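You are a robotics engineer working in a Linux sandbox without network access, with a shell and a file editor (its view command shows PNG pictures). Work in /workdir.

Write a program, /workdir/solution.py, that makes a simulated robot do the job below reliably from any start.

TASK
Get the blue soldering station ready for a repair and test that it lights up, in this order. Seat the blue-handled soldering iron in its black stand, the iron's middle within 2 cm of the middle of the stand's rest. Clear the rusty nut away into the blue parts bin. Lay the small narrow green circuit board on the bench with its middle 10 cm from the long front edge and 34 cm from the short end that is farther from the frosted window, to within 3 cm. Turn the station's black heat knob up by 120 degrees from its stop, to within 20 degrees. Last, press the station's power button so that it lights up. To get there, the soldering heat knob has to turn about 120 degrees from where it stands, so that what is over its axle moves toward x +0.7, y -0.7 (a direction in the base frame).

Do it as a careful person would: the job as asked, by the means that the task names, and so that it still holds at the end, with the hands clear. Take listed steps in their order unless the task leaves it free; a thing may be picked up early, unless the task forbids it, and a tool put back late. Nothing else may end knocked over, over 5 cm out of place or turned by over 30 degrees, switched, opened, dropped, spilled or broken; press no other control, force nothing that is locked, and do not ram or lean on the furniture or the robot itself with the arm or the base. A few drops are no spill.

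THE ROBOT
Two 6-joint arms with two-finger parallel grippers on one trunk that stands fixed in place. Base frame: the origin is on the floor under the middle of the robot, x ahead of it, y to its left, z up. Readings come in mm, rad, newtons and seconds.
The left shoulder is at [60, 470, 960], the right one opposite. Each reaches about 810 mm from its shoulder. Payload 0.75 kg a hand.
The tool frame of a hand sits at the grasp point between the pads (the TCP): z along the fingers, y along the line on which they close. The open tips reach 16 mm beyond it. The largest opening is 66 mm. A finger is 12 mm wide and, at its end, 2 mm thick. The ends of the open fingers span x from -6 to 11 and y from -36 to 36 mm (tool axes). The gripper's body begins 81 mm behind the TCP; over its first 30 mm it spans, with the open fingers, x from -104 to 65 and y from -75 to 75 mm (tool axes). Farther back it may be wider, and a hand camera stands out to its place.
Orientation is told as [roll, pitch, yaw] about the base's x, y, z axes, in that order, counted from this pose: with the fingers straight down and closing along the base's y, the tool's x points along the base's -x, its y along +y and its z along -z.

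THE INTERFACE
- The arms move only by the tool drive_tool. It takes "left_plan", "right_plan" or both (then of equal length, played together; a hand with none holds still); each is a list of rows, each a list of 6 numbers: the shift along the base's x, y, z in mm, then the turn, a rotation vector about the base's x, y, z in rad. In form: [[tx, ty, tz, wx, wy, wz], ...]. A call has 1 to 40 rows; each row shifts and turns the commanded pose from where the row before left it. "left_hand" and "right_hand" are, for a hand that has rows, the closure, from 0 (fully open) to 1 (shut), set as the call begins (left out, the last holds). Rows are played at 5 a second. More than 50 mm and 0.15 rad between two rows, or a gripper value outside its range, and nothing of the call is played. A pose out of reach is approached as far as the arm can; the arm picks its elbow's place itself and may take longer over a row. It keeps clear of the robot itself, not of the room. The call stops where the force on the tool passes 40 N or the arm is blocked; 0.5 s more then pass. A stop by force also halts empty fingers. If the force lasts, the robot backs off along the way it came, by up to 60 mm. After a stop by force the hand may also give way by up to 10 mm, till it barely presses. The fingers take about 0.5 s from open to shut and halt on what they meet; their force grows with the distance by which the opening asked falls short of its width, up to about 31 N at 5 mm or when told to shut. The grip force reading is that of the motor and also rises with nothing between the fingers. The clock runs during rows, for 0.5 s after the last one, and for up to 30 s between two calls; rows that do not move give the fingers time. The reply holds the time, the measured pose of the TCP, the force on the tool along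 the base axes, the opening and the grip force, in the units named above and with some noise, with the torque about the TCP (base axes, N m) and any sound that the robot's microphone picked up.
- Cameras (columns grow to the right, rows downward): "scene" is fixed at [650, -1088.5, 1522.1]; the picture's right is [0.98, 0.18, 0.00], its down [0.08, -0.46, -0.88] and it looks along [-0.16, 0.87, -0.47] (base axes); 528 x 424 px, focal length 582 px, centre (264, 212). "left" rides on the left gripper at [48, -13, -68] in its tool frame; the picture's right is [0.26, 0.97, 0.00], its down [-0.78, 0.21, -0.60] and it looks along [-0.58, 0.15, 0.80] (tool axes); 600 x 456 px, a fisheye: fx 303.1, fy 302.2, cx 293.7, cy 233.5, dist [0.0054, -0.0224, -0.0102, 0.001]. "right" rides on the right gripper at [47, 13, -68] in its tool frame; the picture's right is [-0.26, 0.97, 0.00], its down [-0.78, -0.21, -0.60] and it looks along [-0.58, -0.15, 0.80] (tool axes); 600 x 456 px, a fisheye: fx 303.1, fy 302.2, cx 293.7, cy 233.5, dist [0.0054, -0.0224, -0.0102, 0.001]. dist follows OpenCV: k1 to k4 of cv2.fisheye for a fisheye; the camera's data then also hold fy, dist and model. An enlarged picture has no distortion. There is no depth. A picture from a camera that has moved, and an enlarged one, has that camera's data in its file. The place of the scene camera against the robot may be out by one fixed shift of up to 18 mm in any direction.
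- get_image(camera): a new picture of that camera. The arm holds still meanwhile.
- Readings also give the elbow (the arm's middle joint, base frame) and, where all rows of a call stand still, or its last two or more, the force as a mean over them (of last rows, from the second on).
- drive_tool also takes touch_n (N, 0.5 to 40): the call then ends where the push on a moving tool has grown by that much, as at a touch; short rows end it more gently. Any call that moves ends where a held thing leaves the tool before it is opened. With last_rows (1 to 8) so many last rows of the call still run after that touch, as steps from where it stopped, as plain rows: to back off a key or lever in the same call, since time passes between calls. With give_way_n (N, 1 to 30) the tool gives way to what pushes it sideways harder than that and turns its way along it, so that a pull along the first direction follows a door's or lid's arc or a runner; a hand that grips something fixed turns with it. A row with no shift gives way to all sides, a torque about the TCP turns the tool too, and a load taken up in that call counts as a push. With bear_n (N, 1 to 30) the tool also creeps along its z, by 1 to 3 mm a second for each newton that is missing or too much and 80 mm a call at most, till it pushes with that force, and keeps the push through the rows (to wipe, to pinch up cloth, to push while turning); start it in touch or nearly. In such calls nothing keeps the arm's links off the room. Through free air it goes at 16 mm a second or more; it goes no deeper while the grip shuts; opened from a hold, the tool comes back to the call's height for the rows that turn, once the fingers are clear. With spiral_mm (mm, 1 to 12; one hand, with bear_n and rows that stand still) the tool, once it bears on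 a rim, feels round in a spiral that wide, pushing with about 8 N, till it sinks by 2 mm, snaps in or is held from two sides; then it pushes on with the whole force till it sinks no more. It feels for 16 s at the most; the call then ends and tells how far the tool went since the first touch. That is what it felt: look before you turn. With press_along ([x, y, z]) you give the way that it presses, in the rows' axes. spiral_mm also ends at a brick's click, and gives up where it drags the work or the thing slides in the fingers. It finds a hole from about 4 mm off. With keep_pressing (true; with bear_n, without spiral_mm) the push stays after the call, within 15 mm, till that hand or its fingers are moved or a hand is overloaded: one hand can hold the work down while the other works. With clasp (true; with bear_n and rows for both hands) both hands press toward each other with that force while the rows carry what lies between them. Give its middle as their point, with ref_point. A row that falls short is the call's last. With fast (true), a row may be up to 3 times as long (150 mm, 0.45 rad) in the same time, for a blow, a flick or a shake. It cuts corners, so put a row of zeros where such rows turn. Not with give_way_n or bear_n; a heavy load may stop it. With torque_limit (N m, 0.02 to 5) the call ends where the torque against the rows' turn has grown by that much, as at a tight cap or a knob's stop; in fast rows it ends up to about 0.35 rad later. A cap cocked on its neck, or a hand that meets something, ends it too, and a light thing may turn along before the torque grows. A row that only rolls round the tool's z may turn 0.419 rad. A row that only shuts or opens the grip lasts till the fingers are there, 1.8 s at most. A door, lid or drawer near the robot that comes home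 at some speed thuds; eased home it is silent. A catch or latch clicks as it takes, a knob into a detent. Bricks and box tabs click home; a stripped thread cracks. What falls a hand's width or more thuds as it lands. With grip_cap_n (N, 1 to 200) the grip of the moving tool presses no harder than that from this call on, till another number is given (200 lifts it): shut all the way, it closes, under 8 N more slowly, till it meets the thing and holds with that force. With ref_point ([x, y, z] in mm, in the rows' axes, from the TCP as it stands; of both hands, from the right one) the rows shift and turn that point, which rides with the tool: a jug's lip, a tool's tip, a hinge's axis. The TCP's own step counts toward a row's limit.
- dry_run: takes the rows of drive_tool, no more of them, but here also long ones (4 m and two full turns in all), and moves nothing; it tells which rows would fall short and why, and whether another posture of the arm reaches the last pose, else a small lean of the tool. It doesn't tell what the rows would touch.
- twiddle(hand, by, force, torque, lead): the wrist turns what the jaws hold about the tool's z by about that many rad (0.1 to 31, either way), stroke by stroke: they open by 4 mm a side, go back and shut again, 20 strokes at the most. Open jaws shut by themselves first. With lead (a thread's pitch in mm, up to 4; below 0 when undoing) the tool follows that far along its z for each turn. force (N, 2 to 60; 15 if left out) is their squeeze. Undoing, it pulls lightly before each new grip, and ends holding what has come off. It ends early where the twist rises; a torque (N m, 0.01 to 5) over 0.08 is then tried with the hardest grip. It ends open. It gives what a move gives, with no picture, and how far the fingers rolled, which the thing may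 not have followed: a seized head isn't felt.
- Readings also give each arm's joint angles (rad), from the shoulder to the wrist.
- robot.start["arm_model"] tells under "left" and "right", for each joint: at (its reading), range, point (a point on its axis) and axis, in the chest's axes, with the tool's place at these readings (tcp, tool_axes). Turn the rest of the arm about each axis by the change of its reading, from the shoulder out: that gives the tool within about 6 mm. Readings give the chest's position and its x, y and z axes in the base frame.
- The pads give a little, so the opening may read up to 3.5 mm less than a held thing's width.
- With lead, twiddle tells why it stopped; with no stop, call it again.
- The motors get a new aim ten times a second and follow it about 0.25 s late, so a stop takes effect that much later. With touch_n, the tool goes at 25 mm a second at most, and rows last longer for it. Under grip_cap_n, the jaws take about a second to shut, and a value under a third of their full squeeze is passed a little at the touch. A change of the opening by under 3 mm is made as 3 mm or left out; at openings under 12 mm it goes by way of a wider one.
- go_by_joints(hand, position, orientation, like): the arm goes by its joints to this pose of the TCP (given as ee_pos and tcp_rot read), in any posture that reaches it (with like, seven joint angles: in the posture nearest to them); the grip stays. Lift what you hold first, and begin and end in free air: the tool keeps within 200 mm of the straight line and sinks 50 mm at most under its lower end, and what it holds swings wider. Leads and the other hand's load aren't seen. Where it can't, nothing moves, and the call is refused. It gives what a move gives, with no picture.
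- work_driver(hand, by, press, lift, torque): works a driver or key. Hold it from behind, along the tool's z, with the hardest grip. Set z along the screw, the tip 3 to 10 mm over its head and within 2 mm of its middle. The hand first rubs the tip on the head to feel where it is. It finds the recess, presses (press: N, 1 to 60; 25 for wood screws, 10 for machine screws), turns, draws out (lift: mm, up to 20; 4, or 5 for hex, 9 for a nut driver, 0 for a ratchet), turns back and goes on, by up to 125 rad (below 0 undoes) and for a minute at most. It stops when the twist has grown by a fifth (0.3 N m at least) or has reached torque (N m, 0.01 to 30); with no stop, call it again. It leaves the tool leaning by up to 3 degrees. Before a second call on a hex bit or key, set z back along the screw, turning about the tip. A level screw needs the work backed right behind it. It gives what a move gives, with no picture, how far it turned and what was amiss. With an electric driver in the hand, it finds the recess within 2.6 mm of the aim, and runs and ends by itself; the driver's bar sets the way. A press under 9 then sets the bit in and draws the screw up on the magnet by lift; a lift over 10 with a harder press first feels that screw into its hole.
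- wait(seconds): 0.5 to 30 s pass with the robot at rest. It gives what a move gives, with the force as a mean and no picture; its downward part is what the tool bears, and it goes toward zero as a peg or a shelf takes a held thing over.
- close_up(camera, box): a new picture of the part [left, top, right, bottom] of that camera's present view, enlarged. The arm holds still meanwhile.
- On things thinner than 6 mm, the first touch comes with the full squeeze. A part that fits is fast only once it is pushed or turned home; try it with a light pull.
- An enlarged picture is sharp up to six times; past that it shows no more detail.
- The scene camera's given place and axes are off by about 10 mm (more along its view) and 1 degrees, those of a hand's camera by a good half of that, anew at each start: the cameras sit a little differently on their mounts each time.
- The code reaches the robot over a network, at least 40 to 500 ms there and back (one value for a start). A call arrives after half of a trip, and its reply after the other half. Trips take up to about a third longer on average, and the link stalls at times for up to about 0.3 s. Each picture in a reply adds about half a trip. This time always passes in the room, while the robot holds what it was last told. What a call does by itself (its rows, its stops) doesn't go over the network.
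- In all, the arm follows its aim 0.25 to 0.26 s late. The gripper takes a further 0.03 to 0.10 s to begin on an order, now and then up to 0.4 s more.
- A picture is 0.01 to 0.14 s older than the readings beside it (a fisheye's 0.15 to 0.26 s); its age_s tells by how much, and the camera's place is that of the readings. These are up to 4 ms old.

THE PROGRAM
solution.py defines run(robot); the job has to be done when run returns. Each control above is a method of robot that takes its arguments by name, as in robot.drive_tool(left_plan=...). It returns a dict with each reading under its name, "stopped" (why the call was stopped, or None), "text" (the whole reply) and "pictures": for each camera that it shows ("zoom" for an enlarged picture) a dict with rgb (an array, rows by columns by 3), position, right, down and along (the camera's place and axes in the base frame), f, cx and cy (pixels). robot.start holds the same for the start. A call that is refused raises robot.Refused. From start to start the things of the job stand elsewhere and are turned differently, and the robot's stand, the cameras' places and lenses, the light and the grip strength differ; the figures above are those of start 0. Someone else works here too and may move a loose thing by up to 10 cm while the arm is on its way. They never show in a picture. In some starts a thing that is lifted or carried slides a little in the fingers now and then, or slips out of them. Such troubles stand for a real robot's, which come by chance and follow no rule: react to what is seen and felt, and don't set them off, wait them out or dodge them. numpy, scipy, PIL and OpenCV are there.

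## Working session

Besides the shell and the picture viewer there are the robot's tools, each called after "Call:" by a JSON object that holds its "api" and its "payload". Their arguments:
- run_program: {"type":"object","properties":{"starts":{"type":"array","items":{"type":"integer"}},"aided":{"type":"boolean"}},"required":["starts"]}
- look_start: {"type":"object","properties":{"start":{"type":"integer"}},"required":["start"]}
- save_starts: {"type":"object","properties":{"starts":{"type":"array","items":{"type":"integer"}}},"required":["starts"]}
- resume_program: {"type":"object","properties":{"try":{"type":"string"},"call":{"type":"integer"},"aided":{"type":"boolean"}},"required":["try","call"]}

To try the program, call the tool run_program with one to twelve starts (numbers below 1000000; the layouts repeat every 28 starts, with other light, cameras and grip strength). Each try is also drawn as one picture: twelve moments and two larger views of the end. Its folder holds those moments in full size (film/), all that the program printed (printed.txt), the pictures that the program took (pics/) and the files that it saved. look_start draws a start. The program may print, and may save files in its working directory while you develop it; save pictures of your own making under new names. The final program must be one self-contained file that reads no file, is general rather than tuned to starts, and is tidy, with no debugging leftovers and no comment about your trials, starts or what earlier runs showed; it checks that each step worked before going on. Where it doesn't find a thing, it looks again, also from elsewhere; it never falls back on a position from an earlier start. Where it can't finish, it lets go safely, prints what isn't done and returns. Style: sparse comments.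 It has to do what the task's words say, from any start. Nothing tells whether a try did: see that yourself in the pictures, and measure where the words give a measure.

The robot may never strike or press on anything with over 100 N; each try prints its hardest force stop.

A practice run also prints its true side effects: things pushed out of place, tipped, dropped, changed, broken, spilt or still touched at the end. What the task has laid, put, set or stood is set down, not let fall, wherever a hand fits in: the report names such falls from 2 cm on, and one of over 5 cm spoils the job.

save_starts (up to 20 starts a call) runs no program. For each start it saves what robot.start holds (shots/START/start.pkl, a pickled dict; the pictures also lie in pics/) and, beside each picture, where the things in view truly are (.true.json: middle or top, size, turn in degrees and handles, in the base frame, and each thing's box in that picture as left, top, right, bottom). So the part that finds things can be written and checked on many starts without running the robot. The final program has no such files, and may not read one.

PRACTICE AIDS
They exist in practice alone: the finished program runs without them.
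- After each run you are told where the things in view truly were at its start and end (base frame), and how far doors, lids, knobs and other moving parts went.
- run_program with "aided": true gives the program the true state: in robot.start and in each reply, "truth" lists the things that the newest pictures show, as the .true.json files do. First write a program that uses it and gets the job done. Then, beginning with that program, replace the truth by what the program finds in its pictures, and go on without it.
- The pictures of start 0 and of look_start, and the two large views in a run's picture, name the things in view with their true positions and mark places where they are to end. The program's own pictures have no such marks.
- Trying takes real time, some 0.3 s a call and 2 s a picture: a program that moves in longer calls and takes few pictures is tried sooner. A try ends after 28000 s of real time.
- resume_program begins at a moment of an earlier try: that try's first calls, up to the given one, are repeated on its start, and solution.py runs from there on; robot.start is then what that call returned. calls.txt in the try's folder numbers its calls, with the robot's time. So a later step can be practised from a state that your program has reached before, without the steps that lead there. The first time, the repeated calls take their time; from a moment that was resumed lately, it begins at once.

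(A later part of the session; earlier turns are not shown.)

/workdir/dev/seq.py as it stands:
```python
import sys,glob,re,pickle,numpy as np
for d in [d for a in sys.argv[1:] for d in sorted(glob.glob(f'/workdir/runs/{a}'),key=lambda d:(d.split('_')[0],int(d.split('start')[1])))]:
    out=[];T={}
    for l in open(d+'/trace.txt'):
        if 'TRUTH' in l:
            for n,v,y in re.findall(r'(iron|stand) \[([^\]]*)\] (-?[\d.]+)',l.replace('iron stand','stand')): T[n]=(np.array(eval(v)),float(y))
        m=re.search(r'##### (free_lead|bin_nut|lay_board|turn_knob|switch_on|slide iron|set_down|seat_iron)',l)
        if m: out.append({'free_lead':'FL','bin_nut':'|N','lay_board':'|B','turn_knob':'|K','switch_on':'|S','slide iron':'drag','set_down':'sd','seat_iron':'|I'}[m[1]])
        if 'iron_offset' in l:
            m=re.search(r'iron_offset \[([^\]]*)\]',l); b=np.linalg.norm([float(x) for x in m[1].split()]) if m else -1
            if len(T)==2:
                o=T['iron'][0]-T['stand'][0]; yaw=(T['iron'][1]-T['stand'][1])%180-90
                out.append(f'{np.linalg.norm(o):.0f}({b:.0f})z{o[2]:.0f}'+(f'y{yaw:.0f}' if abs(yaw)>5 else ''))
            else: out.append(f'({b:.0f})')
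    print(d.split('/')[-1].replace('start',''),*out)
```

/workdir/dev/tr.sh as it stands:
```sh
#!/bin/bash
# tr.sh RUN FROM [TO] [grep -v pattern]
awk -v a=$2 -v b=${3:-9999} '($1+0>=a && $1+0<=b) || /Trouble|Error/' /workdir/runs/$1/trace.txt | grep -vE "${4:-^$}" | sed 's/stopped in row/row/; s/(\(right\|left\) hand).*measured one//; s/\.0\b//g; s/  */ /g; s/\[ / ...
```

Call:
{"api": "run_program", "payload": {"starts": [90,118,146,104,115,95,96,79,108,77,82,83], "aided": true}}

```text
start 90: the program ran to its end; ended at 578 s after 228 calls; force stops 0; side effects: none; picture: runs/027_start90/film.png
truly, at the start (base frame, mm): soldering iron middle [663.0, -184.0, 911.0], turned -46.0 degrees; iron stand top [349.0, -146.0, 931.0], turned -46.0 degrees; rusty nut middle [354.0, -6.0, 906.0], turned -114.0 degrees; salvage bin middle [566.0, 113.0, 962.0], turned 135.0 degrees; green circuit board middle [442.0, -12.0, 903.0], turned 45.0 degrees; soldering heat knob middle [635.0, -109.0, 926.0], turned to 0.0 degrees (shut 0.0, open 240.0); soldering station power button middle [597.0, -62.0, 926.0], slid to -0.0 (shut 0.0, open 2.0); soldering iron stand middle [370.0, -125.0, 924.0], turned -46.0 degrees; soldering iron lead middle [553.0, -117.0, 908.0]
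truly, at the end (base frame, mm): soldering iron middle [343.0, -156.0, 939.0], turned -131.0 degrees; iron stand top [349.0, -146.0, 931.0], turned -46.0 degrees; rusty nut middle [587.0, 88.0, 910.0], turned -139.0 degrees; salvage bin middle [558.0, 120.0, 963.0], turned 130.0 degrees; green circuit board middle [537.0, -256.0, 903.0], turned 45.0 degrees; soldering heat knob middle [637.0, -111.0, 926.0], turned to 117.3 degrees (shut 0.0, open 240.0); soldering station power button middle [598.0, -65.0, 926.0], slid to -0.0 (shut 0.0, open 2.0); soldering iron stand middle [371.0, -125.0, 924.0], turned -46.0 degrees; soldering iron lead middle [436.0, -87.0, 928.0]
truly, parts that move: soldering heat knob turns from 0 (shut) to 240 (open) degrees: 0 at the start, 0 to 125.2 on the way, 117.3 at the end; soldering station power button slides from 0 (shut) to 2 (open) mm: -0 at the start, -0 to 1.2 on the way, -0 at the end; left test bench drawer slides from 0 (shut) to 415 (open) mm: 0 at the start, 0 to 0 on the way, 0 at the end

start 118: the program ran to its end; ended at 727 s after 265 calls; force stops 0; side effects: none; picture: runs/027_start118/film.png
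truly, at the start (base frame, mm): soldering iron middle [663.0, -184.0, 911.0], turned -46.0 degrees; iron stand top [349.0, -146.0, 931.0], turned -46.0 degrees; rusty nut middle [354.0, -6.0, 906.0], turned -114.0 degrees; salvage bin middle [566.0, 113.0, 962.0], turned 135.0 degrees; green circuit board middle [442.0, -12.0, 903.0], turned 45.0 degrees; test bench top top [983.0, -389.0, 900.0], turned -45.0 degrees; soldering heat knob middle [635.0, -109.0, 926.0], turned to 0.0 degrees (shut 0.0, open 240.0); soldering iron stand middle [370.0, -125.0, 924.0], turned -46.0 degrees; soldering iron lead middle [553.0, -117.0, 908.0]
truly, at the end (base frame, mm): soldering iron middle [345.0, -155.0, 943.0], turned -129.0 degrees; iron stand top [349.0, -145.0, 931.0], turned -46.0 degrees; rusty nut middle [595.0, 84.0, 910.0], turned 32.0 degrees; salvage bin middle [561.0, 117.0, 962.0], turned 132.0 degrees; green circuit board middle [537.0, -255.0, 903.0], turned 45.0 degrees; soldering heat knob middle [637.0, -108.0, 926.0], turned to 110.8 degrees (shut 0.0, open 240.0); soldering station power button middle [598.0, -62.0, 926.0], slid to -0.0 (shut 0.0, open 2.0); soldering iron stand middle [371.0, -124.0, 924.0], turned -46.0 degrees; soldering iron lead middle [443.0, -90.0, 922.0]
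truly, parts that move: soldering heat knob turns from 0 (shut) to 240 (open) degrees: 0 at the start, 0 to 110.8 on the way, 110.8 at the end; soldering station power button slides from 0 (shut) to 2 (open) mm: -0 at the start, -0 to 1.5 on the way, -0 at the end

start 146: the program ran to its end; ended at 664 s after 259 calls; force stops 0; side effects: none; picture: runs/027_start146/film.png
truly, at the start (base frame, mm): soldering iron middle [663.0, -183.0, 911.0], turned -46.0 degrees; iron stand top [349.0, -145.0, 931.0], turned -46.0 degrees; rusty nut middle [354.0, -6.0, 906.0], turned -114.0 degrees; salvage bin middle [566.0, 113.0, 962.0], turned 135.0 degrees; green circuit board middle [442.0, -12.0, 903.0], turned 45.0 degrees; soldering heat knob middle [635.0, -108.0, 926.0], turned to 0.0 degrees (shut 0.0, open 240.0); soldering station power button middle [597.0, -62.0, 926.0], slid to -0.0 (shut 0.0, open 2.0); soldering iron stand middle [371.0, -124.0, 924.0], turned -46.0 degrees
truly, at the end (base frame, mm): soldering iron middle [337.0, -152.0, 940.0], turned -136.0 degrees; iron stand top [344.0, -142.0, 931.0], turned -46.0 degrees; rusty nut middle [589.0, 83.0, 910.0], turned 88.0 degrees; salvage bin middle [557.0, 119.0, 963.0], turned 131.0 degrees; green circuit board middle [537.0, -255.0, 903.0], turned 46.0 degrees; soldering heat knob middle [639.0, -123.0, 926.0], turned to 122.3 degrees (shut 0.0, open 240.0); soldering station power button middle [596.0, -81.0, 926.0], slid to -0.0 (shut 0.0, open 2.0); soldering iron stand middle [366.0, -122.0, 924.0], turned -46.0 degrees; soldering iron lead middle [436.0, -88.0, 950.0]
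truly, parts that move: soldering heat knob turns from 0 (shut) to 240 (open) degrees: 0 at the start, 0 to 122.5 on the way, 122.3 at the end; soldering station power button slides from 0 (shut) to 2 (open) mm: -0 at the start, -0 to 1.5 on the way, -0 at the end; left test bench drawer slides from 0 (shut) to 415 (open) mm: 0 at the start, 0 to 0 on the way, 0 at the end

start 104: the program ran to its end; ended at 443 s after 186 calls; force stops 0; side effects: none; picture: runs/027_start104/film.png
truly, at the start (base frame, mm): soldering iron middle [509.0, -286.0, 911.0], turned -45.0 degrees; iron stand top [452.0, -35.0, 931.0], turned 135.0 degrees; rusty nut middle [429.0, 44.0, 906.0], turned -124.0 degrees; salvage bin middle [566.0, 113.0, 962.0], turned 135.0 degrees; green circuit board middle [285.0, -60.0, 903.0], turned 45.0 degrees; soldering heat knob middle [635.0, -109.0, 926.0], turned to 0.0 degrees (shut 0.0, open 240.0); soldering station power button middle [597.0, -62.0, 926.0], slid to -0.0 (shut 0.0, open 2.0); soldering iron lead middle [473.0, -146.0, 908.0]; soldering iron stand middle [431.0, -57.0, 924.0], turned 135.0 degrees
truly, at the end (base frame, mm): soldering iron middle [422.0, -65.0, 936.0], turned -117.0 degrees; iron stand top [425.0, -58.0, 931.0], turned 153.0 degrees; rusty nut middle [257.0, -91.0, 906.0], turned -113.0 degrees; salvage bin middle [573.0, 128.0, 963.0], turned 134.0 degrees; green circuit board middle [540.0, -176.0, 903.0], turned 73.0 degrees; soldering heat knob middle [635.0, -109.0, 926.0], turned to 0.0 degrees (shut 0.0, open 240.0); soldering station power button middle [597.0, -62.0, 926.0], slid to -0.0 (shut 0.0, open 2.0); soldering iron stand middle [411.0, -85.0, 924.0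], turned 153.0 degrees; soldering iron lead middle [476.0, -45.0, 946.0]
truly, parts that move: soldering heat knob turns from 0 (shut) to 240 (open) degrees: 0 at the start, 0 to 0 on the way, 0 at the end; soldering station power button slides from 0 (shut) to 2 (open) mm: -0 at the start, -0 to -0 on the way, -0 at the end
Stopped: the nut could not be gripped. Not done: nut in the bin, circuit board in its place, heat knob turned up, station switched on.

start 115: the program ran to its end; ended at 790 s after 347 calls; force stops 1, the hardest at 54 N; side effects: none; picture: runs/027_start115/film.png
truly, at the start (base frame, mm): soldering iron middle [500.0, -376.0, 911.0], turned -45.0 degrees; iron stand top [354.0, -223.0, 931.0], turned 27.0 degrees; rusty nut middle [322.0, -33.0, 906.0], turned -150.0 degrees; salvage bin middle [535.0, 105.0, 962.0], turned -41.0 degrees; green circuit board middle [252.0, -132.0, 903.0], turned 45.0 degrees; test bench top top [947.0, -424.0, 900.0], turned -45.0 degrees; soldering heat knob middle [600.0, -144.0, 926.0], turned to 0.0 degrees (shut 0.0, open 240.0); soldering station power button middle [562.0, -98.0, 926.0], slid to -0.0 (shut 0.0, open 2.0); soldering iron stand middle [340.0, -196.0, 924.0], turned 27.0 degrees; soldering iron lead middle [412.0, -102.0, 904.0]
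truly, at the end (base frame, mm): soldering iron middle [369.0, -230.0, 936.0], turned -63.0 degrees; iron stand top [364.0, -219.0, 931.0], turned 27.0 degrees; rusty nut middle [568.0, 66.0, 910.0], turned 80.0 degrees; salvage bin middle [535.0, 105.0, 962.0], turned -41.0 degrees; green circuit board middle [502.0, -295.0, 903.0], turned 15.0 degrees; test bench top top [947.0, -424.0, 900.0], turned -45.0 degrees; soldering heat knob middle [599.0, -144.0, 926.0], turned to 118.4 degrees (shut 0.0, open 240.0); soldering station power button middle [561.0, -98.0, 926.0], slid to -0.0 (shut 0.0, open 2.0); soldering iron stand middle [350.0, -192.0, 924.0], turned 27.0 degrees
truly, parts that move: soldering heat knob turns from 0 (shut) to 240 (open) degrees: 0 at the start, 0 to 118.4 on the way, 118.4 at the end; soldering station power button slides from 0 (shut) to 2 (open) mm: -0 at the start, -0 to 1.4 on the way, -0 at the end

start 95: the program ran to its end; ended at 538 s after 239 calls; force stops 3, the hardest at 40 N; side effects: none; picture: runs/027_start95/film.png
truly, at the start (base frame, mm): soldering iron middle [589.0, -178.0, 911.0], turned -45.0 degrees; iron stand top [507.0, -32.0, 931.0], turned 132.0 degrees; rusty nut middle [392.0, 37.0, 906.0], turned -133.0 degrees; salvage bin middle [592.0, 175.0, 962.0], turned 136.0 degrees; green circuit board middle [346.0, -73.0, 903.0], turned 45.0 degrees; soldering heat knob middle [671.0, -73.0, 926.0], turned to 0.0 degrees (shut 0.0, open 240.0); soldering station power button middle [632.0, -27.0, 926.0], slid to -0.0 (shut 0.0, open 2.0)
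truly, at the end (base frame, mm): soldering iron middle [497.0, -53.0, 938.0], turned -141.0 degrees; iron stand top [504.0, -49.0, 931.0], turned 126.0 degrees; rusty nut middle [625.0, 139.0, 910.0], turned -79.0 degrees; salvage bin middle [591.0, 174.0, 963.0], turned 136.0 degrees; green circuit board middle [572.0, -223.0, 903.0], turned 45.0 degrees; soldering heat knob middle [670.0, -74.0, 926.0], turned to 115.8 degrees (shut 0.0, open 240.0); soldering station power button middle [632.0, -27.0, 926.0], slid to -0.0 (shut 0.0, open 2.0)
truly, parts that move: soldering heat knob turns from 0 (shut) to 240 (open) degrees: 0 at the start, 0 to 115.8 on the way, 115.8 at the end; soldering station power button slides from 0 (shut) to 2 (open) mm: -0 at the start, -0 to 1.3 on the way, -0 at the end; left test bench drawer slides from 0 (shut) to 415 (open) mm: 0 at the start, 0 to 0 on the way, 0 at the end

start 96: the program ran to its end; ended at 753 s after 330 calls; force stops 3, the hardest at 40 N; side effects: none; picture: runs/027_start96/film.png
truly, at the start (base frame, mm): soldering iron middle [626.0, -374.0, 911.0], turned -44.0 degrees; iron stand top [529.0, -154.0, 931.0], turned -39.0 degrees; rusty nut middle [422.0, -21.0, 906.0], turned 1.0 degrees; salvage bin middle [607.0, 135.0, 962.0], turned 142.0 degrees; green circuit board middle [361.0, -60.0, 903.0], turned 45.0 degrees; soldering heat knob middle [706.0, -108.0, 926.0], turned to 0.0 degrees (shut 0.0, open 240.0); soldering station power button middle [668.0, -62.0, 926.0], slid to -0.0 (shut 0.0, open 2.0)
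truly, at the end (base frame, mm): soldering iron middle [535.0, -172.0, 942.0], turned -125.0 degrees; iron stand top [538.0, -167.0, 931.0], turned -37.0 degrees; rusty nut middle [641.0, 110.0, 910.0], turned -38.0 degrees; salvage bin middle [607.0, 135.0, 963.0], turned 142.0 degrees; green circuit board middle [608.0, -256.0, 903.0], turned 30.0 degrees; soldering heat knob middle [713.0, -108.0, 926.0], turned to 116.0 degrees (shut 0.0, open 240.0); soldering station power button middle [674.0, -62.0, 926.0], slid to -0.0 (shut 0.0, open 2.0); soldering iron stand middle [556.0, -143.0, 924.0], turned -37.0 degrees
truly, parts that move: soldering heat knob turns from 0 (shut) to 240 (open) degrees: 0 at the start, 0 to 116 on the way, 116 at the end; soldering station power button slides from 0 (shut) to 2 (open) mm: -0 at the start, -0 to 0.4 on the way, -0 at the end; left test bench drawer slides from 0 (shut) to 415 (open) mm: 0 at the start, 0 to 0 on the way, 0 at the end

start 79: the program ran to its end; ended at 653 s after 280 calls; force stops 0; side effects: none; picture: runs/027_start79/film.png
truly, at the start (base frame, mm): soldering iron middle [524.0, -339.0, 911.0], turned -45.0 degrees; iron stand top [378.0, -207.0, 931.0], turned 60.0 degrees; rusty nut middle [374.0, -80.0, 906.0], turned -136.0 degrees; salvage bin middle [495.0, 102.0, 962.0], turned 136.0 degrees; green circuit board middle [418.0, -86.0, 903.0], turned 45.0 degrees; soldering heat knob middle [600.0, -144.0, 926.0], turned to 0.0 degrees (shut 0.0, open 240.0); soldering station power button middle [562.0, -97.0, 926.0], slid to -0.0 (shut 0.0, open 2.0); soldering iron stand middle [352.0, -192.0, 924.0], turned 60.0 degrees; soldering iron lead middle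 [461.0, -139.0, 907.0]
truly, at the end (base frame, mm): soldering iron middle [376.0, -199.0, 946.0], turned -29.0 degrees; iron stand top [382.0, -202.0, 931.0], turned 60.0 degrees; rusty nut middle [533.0, 75.0, 910.0], turned 44.0 degrees; salvage bin middle [495.0, 102.0, 963.0], turned 136.0 degrees; green circuit board middle [503.0, -292.0, 903.0], turned 75.0 degrees; soldering heat knob middle [599.0, -144.0, 926.0], turned to 117.1 degrees (shut 0.0, open 240.0); soldering station power button middle [561.0, -98.0, 926.0], slid to -0.0 (shut 0.0, open 2.0); soldering iron stand middle [356.0, -188.0, 924.0], turned 60.0 degrees; soldering iron lead middle [381.0, -86.0, 906.0]
truly, parts that move: soldering heat knob turns from 0 (shut) to 240 (open) degrees: 0 at the start, 0 to 117.1 on the way, 117.1 at the end; soldering station power button slides from 0 (shut) to 2 (open) mm: -0 at the start, -0 to 1.5 on the way, -0 at the end; left test bench drawer slides from 0 (shut) to 415 (open) mm: 0 at the start, 0 to 0 on the way, 0 at the end

start 108: the program ran to its end; ended at 578 s after 217 calls; force stops 0; side effects: none; picture: runs/027_start108/film.png
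truly, at the start (base frame, mm): soldering iron middle [558.0, -200.0, 911.0], turned -44.0 degrees; iron stand top [338.0, -164.0, 931.0], turned -126.0 degrees; rusty nut middle [423.0, -30.0, 906.0], turned -12.0 degrees; salvage bin middle [566.0, 113.0, 962.0], turned 135.0 degrees; green circuit board middle [285.0, -55.0, 903.0], turned 45.0 degrees; soldering heat knob middle [635.0, -109.0, 926.0], turned to 0.0 degrees (shut 0.0, open 240.0); soldering station power button middle [597.0, -62.0, 926.0], slid to -0.0 (shut 0.0, open 2.0); soldering iron stand middle [363.0, -182.0, 924.0], turned -126.0 degrees; soldering iron lead middle [485.0, -17.0, 956.0]
truly, at the end (base frame, mm): soldering iron middle [348.0, -170.0, 939.0], turned -38.0 degrees; iron stand top [343.0, -165.0, 931.0], turned -126.0 degrees; rusty nut middle [598.0, 87.0, 910.0], turned -77.0 degrees; salvage bin middle [566.0, 113.0, 963.0], turned 135.0 degrees; green circuit board middle [535.0, -258.0, 903.0], turned 45.0 degrees; soldering heat knob middle [636.0, -109.0, 926.0], turned to 117.6 degrees (shut 0.0, open 240.0); soldering station power button middle [597.0, -62.0, 926.0], slid to -0.0 (shut 0.0, open 2.0); soldering iron stand middle [367.0, -182.0, 924.0], turned -126.0 degrees
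truly, parts that move: soldering heat knob turns from 0 (shut) to 240 (open) degrees: 0 at the start, 0 to 117.6 on the way, 117.6 at the end; soldering station power button slides from 0 (shut) to 2 (open) mm: -0 at the start, -0 to 0.7 on the way, -0 at the end; left test bench drawer slides from 0 (shut) to 415 (open) mm: 0 at the start, 0 to 0 on the way, 0 at the end

start 77: the program ran to its end; ended at 620 s after 256 calls; force stops 2, the hardest at 40 N; side effects: none; picture: runs/027_start77/film.png
truly, at the start (base frame, mm): soldering iron middle [693.0, -233.0, 911.0], turned -45.0 degrees; iron stand top [480.0, -96.0, 931.0], turned 112.0 degrees; rusty nut middle [379.0, -4.0, 906.0], turned 140.0 degrees; salvage bin middle [566.0, 113.0, 962.0], turned 135.0 degrees; green circuit board middle [326.0, -97.0, 903.0], turned 45.0 degrees; soldering heat knob middle [635.0, -109.0, 926.0], turned to 0.0 degrees (shut 0.0, open 240.0); soldering station power button middle [597.0, -62.0, 926.0], slid to -0.0 (shut 0.0, open 2.0); soldering iron stand middle [453.0, -108.0, 924.0], turned 112.0 degrees; soldering iron lead middle [506.0, -94.0, 911.0]
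truly, at the end (base frame, mm): soldering iron middle [478.0, -124.0, 937.0], turned 7.0 degrees; iron stand top [466.0, -123.0, 931.0], turned 94.0 degrees; rusty nut middle [595.0, 80.0, 910.0], turned 133.0 degrees; salvage bin middle [566.0, 113.0, 963.0], turned 135.0 degrees; green circuit board middle [538.0, -258.0, 903.0], turned 135.0 degrees; soldering heat knob middle [634.0, -109.0, 926.0], turned to 117.7 degrees (shut 0.0, open 240.0); soldering station power button middle [596.0, -62.0, 926.0], slid to -0.0 (shut 0.0, open 2.0); soldering iron lead middle [440.0, -114.0, 922.0]; soldering iron stand middle [436.0, -125.0, 924.0], turned 94.0 degrees
truly, parts that move: soldering heat knob turns from 0 (shut) to 240 (open) degrees: 0 at the start, 0 to 117.7 on the way, 117.7 at the end; soldering station power button slides from 0 (shut) to 2 (open) mm: -0 at the start, -0 to 1.5 on the way, -0 at the end; left test bench drawer slides from 0 (shut) to 415 (open) mm: 0 at the start, 0 to 0 on the way, 0 at the end; bench lamp switch slides from 0 (shut) to 2 (open) mm: -0 at the start, -0 to -0 on the way, -0 at the end

start 82: the program ran to its end; ended at 435 s after 195 calls; force stops 0; side effects: none; picture: runs/027_start82/film.png
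truly, at the start (base frame, mm): soldering iron middle [572.0, -284.0, 911.0], turned -44.0 degrees; iron stand top [449.0, -166.0, 931.0], turned -45.0 degrees; rusty nut middle [457.0, -40.0, 906.0], turned -91.0 degrees; salvage bin middle [572.0, 73.0, 962.0], turned -41.0 degrees; green circuit board middle [399.0, -101.0, 903.0], turned 45.0 degrees; soldering heat knob middle [671.0, -144.0, 926.0], turned to 0.0 degrees (shut 0.0, open 240.0); soldering station power button middle [632.0, -98.0, 926.0], slid to -0.0 (shut 0.0, open 2.0); soldering iron lead middle [506.0, -77.0, 955.0]; soldering iron stand middle [470.0, -145.0, 924.0], turned -45.0 degrees
truly, at the end (base frame, mm): soldering iron middle [442.0, -174.0, 936.0], turned -134.0 degrees; iron stand top [449.0, -166.0, 931.0], turned -45.0 degrees; rusty nut middle [614.0, 48.0, 910.0], turned -132.0 degrees; salvage bin middle [572.0, 73.0, 963.0], turned -41.0 degrees; green circuit board middle [573.0, -292.0, 903.0], turned 45.0 degrees; soldering heat knob middle [674.0, -145.0, 926.0], turned to 113.0 degrees (shut 0.0, open 240.0); soldering station power button middle [635.0, -99.0, 926.0], slid to -0.0 (shut 0.0, open 2.0); soldering iron stand middle [470.0, -145.0, 924.0], turned -45.0 degrees
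truly, parts that move: soldering heat knob turns from 0 (shut) to 240 (open) degrees: 0 at the start, 0 to 113 on the way, 113 at the end; soldering station power button slides from 0 (shut) to 2 (open) mm: -0 at the start, -0 to 1.5 on the way, -0 at the end; left test bench drawer slides from 0 (shut) to 415 (open) mm: 0 at the start, 0 to 0 on the way, 0 at the end

start 83: the program ran to its end; ended at 649 s after 265 calls; force stops 0; side effects: none; picture: runs/027_start83/film.png
truly, at the start (base frame, mm): soldering iron middle [571.0, -389.0, 911.0], turned -45.0 degrees; iron stand top [388.0, -169.0, 931.0], turned 153.0 degrees; rusty nut middle [460.0, -55.0, 906.0], turned -32.0 degrees; salvage bin middle [566.0, 42.0, 962.0], turned 135.0 degrees; green circuit board middle [310.0, -121.0, 903.0], turned 45.0 degrees; test bench top top [983.0, -460.0, 900.0], turned -45.0 degrees; soldering heat knob middle [635.0, -179.0, 926.0], turned to 0.0 degrees (shut 0.0, open 240.0); soldering station power button middle [597.0, -133.0, 926.0], slid to -0.0 (shut 0.0, open 2.0); soldering iron stand middle [374.0, -196.0, 924.0], turned 153.0 degrees; soldering iron lead middle [492.0, -231.0, 908.0]
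truly, at the end (base frame, mm): soldering iron middle [382.0, -169.0, 936.0], turned -116.0 degrees; iron stand top [386.0, -162.0, 931.0], turned 155.0 degrees; rusty nut middle [606.0, 8.0, 910.0], turned 140.0 degrees; salvage bin middle [566.0, 42.0, 963.0], turned 135.0 degrees; green circuit board middle [537.0, -327.0, 903.0], turned 60.0 degrees; test bench top top [983.0, -460.0, 900.0], turned -45.0 degrees; soldering heat knob middle [635.0, -180.0, 926.0], turned to 116.9 degrees (shut 0.0, open 240.0); soldering station power button middle [596.0, -133.0, 926.0], slid to -0.0 (shut 0.0, open 2.0); soldering iron stand middle [373.0, -190.0, 924.0], turned 155.0 degrees; soldering iron lead middle [452.0, -126.0, 940.0]
truly, parts that move: soldering heat knob turns from 0 (shut) to 240 (open) degrees: 0 at the start, 0 to 116.9 on the way, 116.9 at the end; soldering station power button slides from 0 (shut) to 2 (open) mm: -0 at the start, -0 to 1.4 on the way, -0 at the end; left test bench drawer slides from 0 (shut) to 415 (open) mm: 0 at the start, 0 to 0 on the way, 0 at the end
```

```bash
cd /workdir; cat dev/t.sh; python3 dev/seq.py '027*'; grep -n "#####" runs/027_start104/trace.txt
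```

```text
#!/bin/bash
# t.sh RUN FROM TO [exclude]: trace with repeated TRUTH lines left out and only changed things shown
/workdir/dev/tr.sh $1 $2 $3 "${4:-move|locate|gap }" | python3 -c "
import sys,re
last={}
for l in sys.stdin:
    if ' TRUTH ' in l:
        o=[]
        for n,v in re.findall(r'(iron|stand|nut|board) (\[[^\]]*\] *-?\d*)',l):
            if last.get(n)!=v: o.append(n+' '+v)
            last[n]=v
        if o: print(l.split()[0],'T',*o)
    else: print(l.rstrip().replace('array','').replace('True','T'))
"
027_77 255(253)z-20y-49 sd 255(253)z-20y-49 |I 13(13)z6 |N 13(13)z6 |B 13(13)z6 |K 13(14)z6 |S 13(12)z6
027_79 sd 198(195)z-20y-15 |I 16(16)z12 FL 17(18)z17y-7 16(18)z15 |N 16(18)z15 |B 16(18)z15 |K 16(17)z15 |S 16(17)z15
027_82 |I 12(11)z5 |N 12(12)z5 |B 12(11)z5 |K 12(12)z5 |S 12(10)z5
027_83 sd 287(287)z-20y72 sd 287(287)z-20y72 |I sd 181(181)z-20y44 9(10)z5 |N 9(9)z5 |B 9(9)z5 |K 9(10)z5 |S 9(10)z5
027_90 sd 317(316)z-20y-90 |I 14(14)z8 |N 14(13)z8 |B 14(13)z8 |K 14(14)z8 |S 14(14)z8
027_95 157(157)z-20y-79 |I 11(9)z7 |N 11(11)z7 |B 11(11)z7 |K 11(10)z7 |S 11(10)z7
027_96 |I 22(21)z19y-20 FL 21(20)z20y-10 20(18)z16 FL 12(11)z11 |N 12(11)z11 |B 12(12)z11 |K 12(12)z11 |S 12(13)z11
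027_104 247(245)z-20y72 sd 247(245)z-20y72 sd 247(245)z-20y72 |I 9(9)z5 |N
027_108 sd 224(223)z-20y-8 |I 11(11)z8 |N 11(11)z8 |B 11(11)z8 |K 11(11)z8 |S 11(12)z8
027_115 sd 212(209)z-20y18 |I 19(18)z17y13 FL 15(14)z9y6 |N 146(165)z3y-55 146(158)z3y-55 |I 30(29)z9 FL 13(13)z5 |B 13(13)z5 |K 13(13)z5 |S 13(13)z5
027_118 sd 317(317)z-20y-90 |I 16(14)z12y7 |N sd 16(14)z12y7 16(14)z12y7 |B 16(14)z12y7 |K 16(13)z12y7 |S 16(15)z12y7
027_146 sd 317(317)z-20y-90 |I 18(17)z16y13 FL 15(14)z9 |N 15(14)z9 |B 15(14)z9 |K 15(13)z9 |S 15(15)z9
23:19 ##### make_room
24:19 ##### scan
59:39 ##### slide
63:42 ##### review
64:42 ##### scan
90:55 ##### move_aside circuit board
100:61 ##### stow
103:62 ##### set_down
111:68 ##### review
112:68 ##### scan
138:81 ##### move_aside nut
150:88 ##### stow
153:89 ##### set_down
161:95 ##### review
162:95 ##### scan
188:109 ##### seat_iron
203:117 ##### hunt stand
219:127 ##### scan
245:140 ##### uncover_board
246:140 ##### bin_nut
276:161 ##### hunt nut
301:180 ##### hunt nut
```

View /workdir/runs/027_start104/film.png

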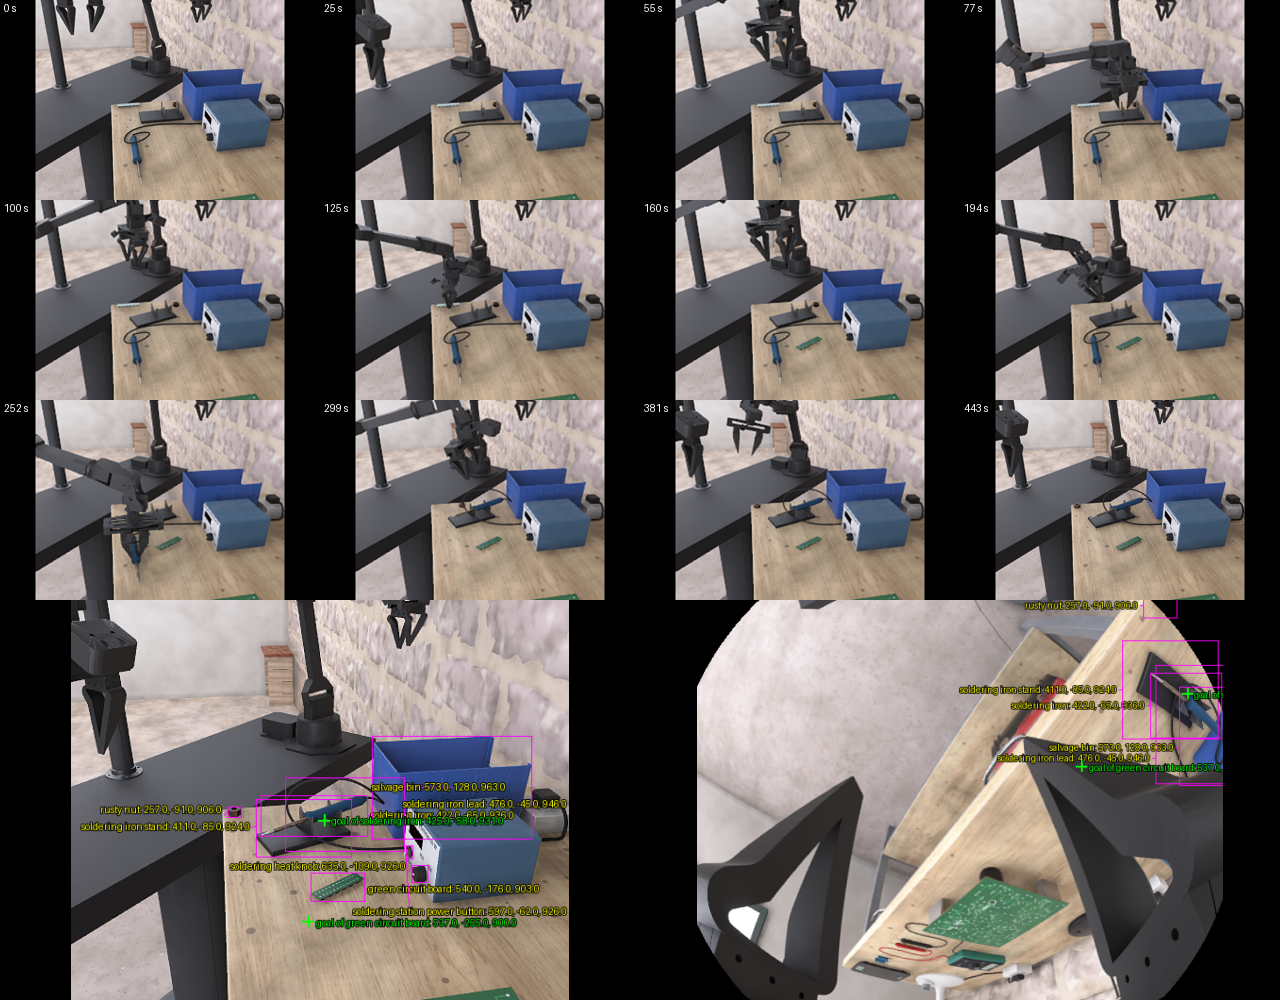

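```bash
cd /workdir; sed -n 245,330p runs/027_start104/trace.txt | cut -c1-220
```

```text
140 ##### uncover_board
140 ##### bin_nut
140 nut_way cost 0.6 gap 46 z [ 1.4  0.3 -9.9] x [9.6 2.3 1.4]
140 nut_way cost 0.0 gap 46 z [  0.   0. -10.] x [9.7 2.3 0. ]
140 nut_way cost 0.6 gap 46 z [ 1.4  0.3 -9.9] x [9.6 2.3 1.4]
141   gap 46 -> 46.0 0.1
142   move right 25 calls 1 at [ 349. -422. 1145.] err [-1.5  0.5  0.3] F [10.  3.  4.] gap 65.9 
144   move left 46 calls 2 at [310. -32. 959.] err [-0.9 -4.1  0.2] F [-12.  24.  -6.] gap 46.0 
145 TRUTH ldering iron [422.0, -65.0, 936.0] -117.0 [909.0, 962.0] iron stand [425.0, -58.0, 931.0] 153.0  rusty nut [329.0, -34.0, 906.0] -121.0 [900.0, 912.0] ircuit board [540.0, -176.0, 903.0] 73.0 [900.0, 907.0]
145 locate left False jump [0. 0. 0.] [0. 0. 0.]
145 find nut True [47.3 95.4  6. ] yaw -47 q 0.76 seen 1.00 moved [ 12.6 -16.    0. ]
145 nut_way cost 0.8 gap 46 z [ 1.  -1.  -9.9] x [ 6.8 -7.2  1.4]
147   move left 55 calls 2 at [320. -44. 957.] err [ 1.3 -1.8 -1.7] F [-14.  24.  -9.] gap 46.0 
148 TRUTH ldering iron [422.0, -65.0, 936.0] -117.0 [909.0, 962.0] iron stand [425.0, -58.0, 931.0] 153.0  rusty nut [257.0, -91.0, 906.0] -113.0 [900.0, 912.0] ircuit board [540.0, -176.0, 903.0] 73.0 [900.0, 907.0]
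148 locate left True jump [ 6.5 15.9 -0.4] [ 4.  -1.7  0.6]
148 find nut True [22.3 14.4  6. ] yaw 21 q 0.65 seen 1.00 moved [-25. -81.   0.]
148 nut_way cost 1.7 gap 46 z [ 2.1 -1.8 -9.6] x [ 7.4 -6.1  2.8]
149   move left 9 calls 1 at [242. -77. 958.] err [-0.  -2.1  1.6] F [ 12. -30.   6.] gap 46.0 
150 TRUTH ldering iron [422.0, -65.0, 936.0] -117.0 [909.0, 962.0] iron stand [425.0, -58.0, 931.0] 153.0  rusty nut [257.0, -91.0, 906.0] -113.0 [900.0, 912.0] ircuit board [540.0, -176.0, 903.0] 73.0 [900.0, 907.0]
150 locate left True jump [-1.  -5.7  1.8] [-0.4 -0.3 -0.3]
150 find nut True [22.8 21.6  6. ] yaw 201 q 0.85 seen 1.00 moved [0.5 7.1 0. ]
150 nut_way cost 1.7 gap 46 z [ 2.6  1.  -9.6] x [9.  3.5 2.8]
152   move left 54 calls 2 at [233. -83. 958.] err [ 1.2 -2.1  0.8] F [-7. 30. -9.] gap 46.0 
153 TRUTH ldering iron [422.0, -65.0, 936.0] -117.0 [909.0, 962.0] iron stand [425.0, -58.0, 931.0] 153.0  rusty nut [257.0, -91.0, 906.0] -113.0 [900.0, 912.0] ircuit board [540.0, -176.0, 903.0] 73.0 [900.0, 907.0]
153 locate left True jump [-9.3  2.5 -9. ] [ 3.3 -2.2  1.4]
153 find nut True [23.8 20.4  6. ] yaw 144 q 0.71 seen 1.00 moved [ 1.  -1.2  0. ]
157   move left 3 calls 4 at [238. -87. 933.] err [-0.  -1.1  2.3] F [  5. -18.   3.] gap 46.0 
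158   move left 5 calls 1 at [244. -90. 914.] err [ 1.7 -1.6  0. ] F [-1.  1.  4.] gap 46.0 
159   gap 0 -> 0.0 18.5
160   gap 46 -> 46.4 0.1
161   move left 6 calls 1 at [235. -87. 953.] err [ 1.5 -1.9 -0.9] F [-0.  1. -8.] gap 46.4 
161 ##### hunt nut
163   move left 42 calls 2 at [ 185.  -59. 1075.] err [ 2.  -1.1 -0.9] F [  6. -23.   9.] gap 46.4 
164 TRUTH ldering iron [422.0, -65.0, 936.0] -117.0 [909.0, 962.0] iron stand [425.0, -58.0, 931.0] 153.0  rusty nut [257.0, -91.0, 906.0] -113.0 [900.0, 912.0] ircuit board [540.0, -176.0, 903.0] 73.0 [900.0, 907.0]
164 locate left False jump [0. 0. 0.] [0. 0. 0.]
164 find nut True [-9.7 49.   6. ] yaw 144 q 0.66 seen 1.00 moved [-33.6  28.6   0. ]
164 nut_way cost 0.0 gap 46 z [  0.   0. -10.] x [9.1 4.1 0. ]
166   move left 42 calls 2 at [242. -48. 959.] err [ 1.1 -3.1 -0.1] F [-12.  26.  -8.] gap 46.4 
167 TRUTH ldering iron [422.0, -65.0, 936.0] -117.0 [909.0, 962.0] iron stand [425.0, -58.0, 931.0] 153.0  rusty nut [257.0, -91.0, 906.0] -113.0 [900.0, 912.0] ircuit board [540.0, -176.0, 903.0] 73.0 [900.0, 907.0]
167 locate left False jump [0. 0. 0.] [0. 0. 0.]
167 find nut True [28.3 28.   6. ] yaw 81 q 0.53 seen 1.00 moved [ 38. -21.   0.]
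167 nut_way cost 1.5 gap 46 z [ 1.1 -0.9 -9.9] x [ 7.7 -6.2  1.4]
170   move left 55 calls 3 at [255. -77. 960.] err [-1.1 -0.2  1.4] F [ 15. -33.   7.] gap 46.4 
171 TRUTH ldering iron [422.0, -65.0, 936.0] -117.0 [909.0, 962.0] iron stand [425.0, -58.0, 931.0] 153.0  rusty nut [257.0, -91.0, 906.0] -113.0 [900.0, 912.0] ircuit board [540.0, -176.0, 903.0] 73.0 [900.0, 907.0]
171 locate left True jump [ 6.3 -2.2  7.9] [-1.1 -1.6 -0.6]
171 find nut True [24.5 19.6  6. ] yaw 83 q 0.76 seen 1.00 moved [-3.8 -8.4  0. ]
171 nut_way cost 1.7 gap 46 z [ 2.2 -1.6 -9.6] x [ 7.7 -5.7  2.8]
172   move left 7 calls 1 at [248. -75. 958.] err [ 2.2 -2.6  0.7] F [ 13. -27.   5.] gap 46.4 
173 TRUTH ldering iron [422.0, -65.0, 936.0] -117.0 [909.0, 962.0] iron stand [425.0, -58.0, 931.0] 153.0  rusty nut [257.0, -91.0, 906.0] -113.0 [900.0, 912.0] ircuit board [540.0, -176.0, 903.0] 73.0 [900.0, 907.0]
173 locate left True jump [ 2.4 -4.4  2.6] [0.2 1.2 0.7]
173 find nut True [24.1 20.2  6. ] yaw 83 q 0.75 seen 1.00 moved [-0.4  0.6  0. ]
175   move left 4 calls 2 at [248. -80. 930.] err [ 0.2 -0.8 -0.4] F [ 10. -24.   3.] gap 46.4 
177   move left 4 calls 2 at [248. -86. 917.] err [ 0.4 -2.2  3.4] F [ 10. -27.   2.] gap 46.4 
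178   gap 0 -> 0.0 25.2
179   gap 46 -> 45.6 0.0
180   move left 6 calls 1 at [249. -75. 960.] err [ 2.3 -2.1 -0.5] F [-0. -0. -8.] gap 45.6 
180 ##### hunt nut
181   move left 34 calls 1 at [ 186.  -61. 1078.] err [ 2.4 -2.6  2.8] F [  2. -10.  -2.] gap 45.6 
182 TRUTH ldering iron [422.0, -65.0, 936.0] -117.0 [909.0, 962.0] iron stand [425.0, -58.0, 931.0] 153.0  rusty nut [257.0, -91.0, 906.0] -113.0 [900.0, 912.0] ircuit board [540.0, -176.0, 903.0] 73.0 [900.0, 907.0]
182 locate left False jump [0. 0. 0.] [0. 0. 0.]
182 find nut True [ 7.  51.8  6. ] yaw 24 q 0.75 seen 1.00 moved [-17.1  31.6   0. ]
182 nut_way cost 0.6 gap 46 z [ 1.3  0.6 -9.9] x [-9.1 -4.  -1.4]
183   move left 11 calls 1 at [259. -58. 960.] err [ 2.2 -2.4  0.3] F [-2.  6.  0.] gap 45.6 
184 TRUTH ldering iron [422.0, -65.0, 936.0] -117.0 [909.0, 962.0] iron stand [425.0, -58.0, 931.0] 153.0  rusty nut [257.0, -91.0, 906.0] -113.0 [900.0, 912.0] ircuit board [540.0, -176.0, 903.0] 73.0 [900.0, 907.0]
184 locate left True jump [ -0.2 -11.6   0.8] [-3.8  1.  -1.9]
184 find nut True [24.4 19.3  6. ] yaw 81 q 0.81 seen 1.00 moved [ 17.3 -32.5   0. ]
186   move left 39 calls 2 at [ 351.  420. 1146.] err [ 1.5 -2.7  1.1] F [10. -2.  5.] gap 45.6 
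calls 187 real 644 cpu 34
```

```bash
cd /workdir; cat dev/pics.py; python3 dev/pics.py 027_start104 145 148 150 153 164 167 171 173 184; cat src/b_view.py | sed -n 95,222p
```

```text
import sys,glob,pickle,os; sys.path.insert(0,'/workdir/dev')
import mont
def pics(run):
    L=pickle.load(open(f'/workdir/runs/{run}/log.pkl','rb')); fs=sorted(f for f in glob.glob(f'/workdir/runs/{run}/pics/*.png') if '/000' not in f)
    return dict(zip([i for i,l in enumerate(L) if i and l[2].get('pictures')],fs)),L
if __name__=='__main__':
    ims=[];lab=[]
    for a in sys.argv[1:]:
        if '_' in a: P,_=pics(a); r=a.split('start')[1]
        else: k=int(a); k=sorted(P)[k] if k<0 else k; ims.append(P[k]); lab.append(f'{r}:{k}')
    mont.mont(ims,min(len(ims),3) if len(ims)<7 else 4,'/workdir/dev/a.png',float(os.environ.get('SC',0.85 if len(ims)<7 else 0.7)),lab)
        mask = np.zeros(self.disc.shape, np.uint8)
        for s, k in itertools.product((-1, 1), range(len(FINGER) - 1)):
            corners = [(x, s * (gap / 2 + y), c[0]) for c in FINGER[k:k + 2] for x in c[1:3] for y in c[3:5]]
            outline = cv2.convexHull(self.pixel((wire(corners) - self.p) @ self.R).astype(np.int32))
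            cv2.fillConvexPoly(mask, outline, 1)
        return morph(mask, cv2.MORPH_DILATE, 9)


def offset_doubt(side, q, angle, shift):
    """Covariance of joint offsets that turn the hand by about that angle, yet shift the TCP only that far."""
    J = np.array([(fk(side, q + e)[0] - fk(side, q)[0]) / 1e-5 for e in np.eye(6) * 1e-5]).T
    return np.linalg.inv(np.eye(6) / angle**2 + J.T @ J / shift**2)


class View:
    """A picture with its colours told relative to the bench's wood, and the pose it was taken from."""

    def __init__(self, side, camera, image, q, gap, offset):
        self.side, self.camera, self.image, self.q, self.gap = side, camera, image, q, gap
        rgb = blur(image, 0.8) + 2
        self.red, self.blue = np.moveaxis(np.log(rgb[..., [0, 2]] / rgb[..., [1]]) - camera.tint, 2, 0).astype(np.float32)
        woody = (np.abs(blur(self.red, 1.5)) < 0.09) & (np.abs(blur(self.blue, 1.5)) < 0.11) & camera.disc
        fingers = camera.fingers(gap)
        sample = rgb[..., 1][woody & ~fingers]
        self.light = np.log(rgb[..., 1] / (np.median(sample) if len(sample) > 2000 else 150))
        self.wood = woody & (self.light > -0.6)
        self.seen = camera.disc & ~(fingers & ~morph(self.wood, cv2.MORPH_OPEN, 5))
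        self.colours = colours(self)
        self.place(offset)

    def pose(self, offset):
        p, R = fk(self.side, self.q + offset)
        return p + R @ self.camera.p, R @ self.camera.R

    def place(self, offset):
        self.offset = offset
        self.p, self.R = self.pose(offset)

    def pixel(self, X):
        return self.camera.pixel((X - self.p) @ self.R)

    def sample(self, image, X):
        """Values of the image where the points X appear; zero outside the picture."""
        px = np.rint(self.pixel(X)).astype(int)
        x, y = px[..., 0], px[..., 1]
        inside = (x >= 0) & (y >= 0) & (x < image.shape[1]) & (y < image.shape[0])
        return image[y * inside, x * inside] * inside

    def grain(self):
        """The wood's grain seen from above at 1 mm a pixel, and how well each pixel is seen."""
        axes = [MAP_ORIGIN[i] + np.arange(1.5, MAP_SIZE[i], 4) for i in (0, 1)]
        X = np.dstack(np.meshgrid(*axes, [TOP]))
        px = cv2.resize(self.pixel(X).astype(np.float32), MAP_SIZE)
        footprint = ((X - self.p) ** 2).sum(-1) / (self.p[2] - TOP) / self.camera.f[0]
        footprint = cv2.resize(footprint.astype(np.float32), MAP_SIZE)
        thin = self.light < cv2.morphologyEx(self.light, cv2.MORPH_CLOSE, np.ones((7, 7))) - 0.35
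        clean = morph(self.wood & self.seen & ~thin, cv2.MORPH_ERODE, 7).astype(np.uint8)
        mask = (cv2.remap(clean, px, None, cv2.INTER_NEAREST) * (footprint < 3)).astype(np.float32)
        flat = cv2.remap(self.light, px, None, cv2.INTER_LINEAR) * mask
        fine, coarse = (blur(flat, s) / (blur(mask, s) + 1e-4) for s in (1, 4))
        return np.clip((fine - coarse) * mask, -0.05, 0.05), mask / np.maximum(footprint, 0.7) ** 2


def match_grain(first, second, reach, half=20):
    """Patches of the first grain found again in the second: places in both, and the weight of the match."""
    shared = cv2.blur(((first[1] > 0) & (second[1] > 0)).astype(np.float32), (2 * half + 1,) * 2)
    m, found = half + reach + 1, []
    for y, x in np.argwhere(shared[m:-m:half, m:-m:half] > 0.55) * half + m:
        score = cv2.matchTemplate(second[0][y - m:y + m + 1, x - m:x + m + 1],
                                  first[0][y - half:y + half + 1, x - half:x + half + 1], cv2.TM_CCOEFF_NORMED)
        _, best, _, (i, j) = cv2.minMaxLoc(score[1:-1, 1:-1])
        n = score[j:j + 3, i:i + 3].astype(float)
        twist = (n[2, 2] + n[0, 0] - n[0, 2] - n[2, 0]) / 4
        sharp = -np.array([[n[1, 2] + n[1, 0] - 2 * best, twist], [twist, n[2, 1] + n[0, 1] - 2 * best]])
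        if best > 0.4 and n.max() <= best and np.linalg.det(sharp) > 1e-5:
            shift = np.clip(np.linalg.solve(sharp, [n[1, 2] - n[1, 0], n[2, 1] - n[0, 1]]) / 2, -1, 1) + [i - reach, j - reach]
            weight = np.linalg.cholesky(sharp * 6 / (1.05 - best)).T
            found.append([*(MAP_ORIGIN + [x, y]), *(MAP_ORIGIN + [x, y] + shift), *weight.ravel()])
    found = np.reshape(found, (-1, 8))
    return found[:, :2], found[:, 2:4], found[:, 4:].reshape(-1, 2, 2)


def align(views, cov, reaches, bench=None):
    """Find the joint offsets at which the views' grain agrees, with each other or with the bench's map.

    Returns their covariance and the share of patches that agree."""
    prior = np.concatenate([view.offset for view in views])
    x, info = prior.copy(), np.linalg.inv(cov)

    def rays(view, xy):
        return (np.c_[xy, np.full(len(xy), TOP)] - view.p) @ view.R

    def land(pose, ray):
        ray = ray @ pose[1].T
        return pose[0][:2] + ray[:, :2] * (TOP - pose[0][2]) / ray[:, 2:]

    def misfit(x):
        poses = [view.pose(offset) for view, offset in zip(views, x.reshape(-1, 6))]
        out = []
        for a, b, ray_a, ray_b, weight in links:
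            gap = land(poses[a], ray_a) - (land(poses[b], ray_b) if b is not None else ray_b)
            scale = np.mean([(views[k].p[2] - TOP) / (poses[k][0][2] - TOP) for k in (a, b) if k is not None])
            out.append(np.einsum("nij,nj->ni", weight, gap) * scale)
        return np.concatenate(out)

    for reach in reaches:
        grains, links = [view.grain() for view in views], []
        for a, view in enumerate(views):
            for b in [None] if bench else range(a):
                here, there, weight = match_grain(grains[a], bench or grains[b], reach)
                links.append((a, b, rays(view, here), there if bench else rays(views[b], there), weight))
        if sum(len(link[2]) for link in links) < 8:
            return cov, 0.0
        for spread in np.geomspace(reach / 2, max(reach / 12, 0.8), 8):
            r = misfit(x)
            J = np.array([(misfit(x + e) - r).ravel() / 1e-5 for e in np.eye(len(x)) * 1e-5]).T
            trust = np.repeat(1 / (1 + (r**2).sum(1) / spread**2) ** 2, 2) / spread**2
            H = J.T @ (J * trust[:, None]) + info
            x = x - np.linalg.solve(H, J.T @ (trust * r.ravel()) + info @ (x - prior))
        for view, offset in zip(views, x.reshape(-1, 6)):
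            view.place(offset)
    return np.linalg.inv(H), np.mean(np.linalg.norm(misfit(x), axis=1) < 1.2)


def merge_grain(views):
    grains = [view.grain() for view in views]
    weight = sum(w for _, w in grains)
    return sum(g * w for g, w in grains) / (weight + 1e-6), weight
```

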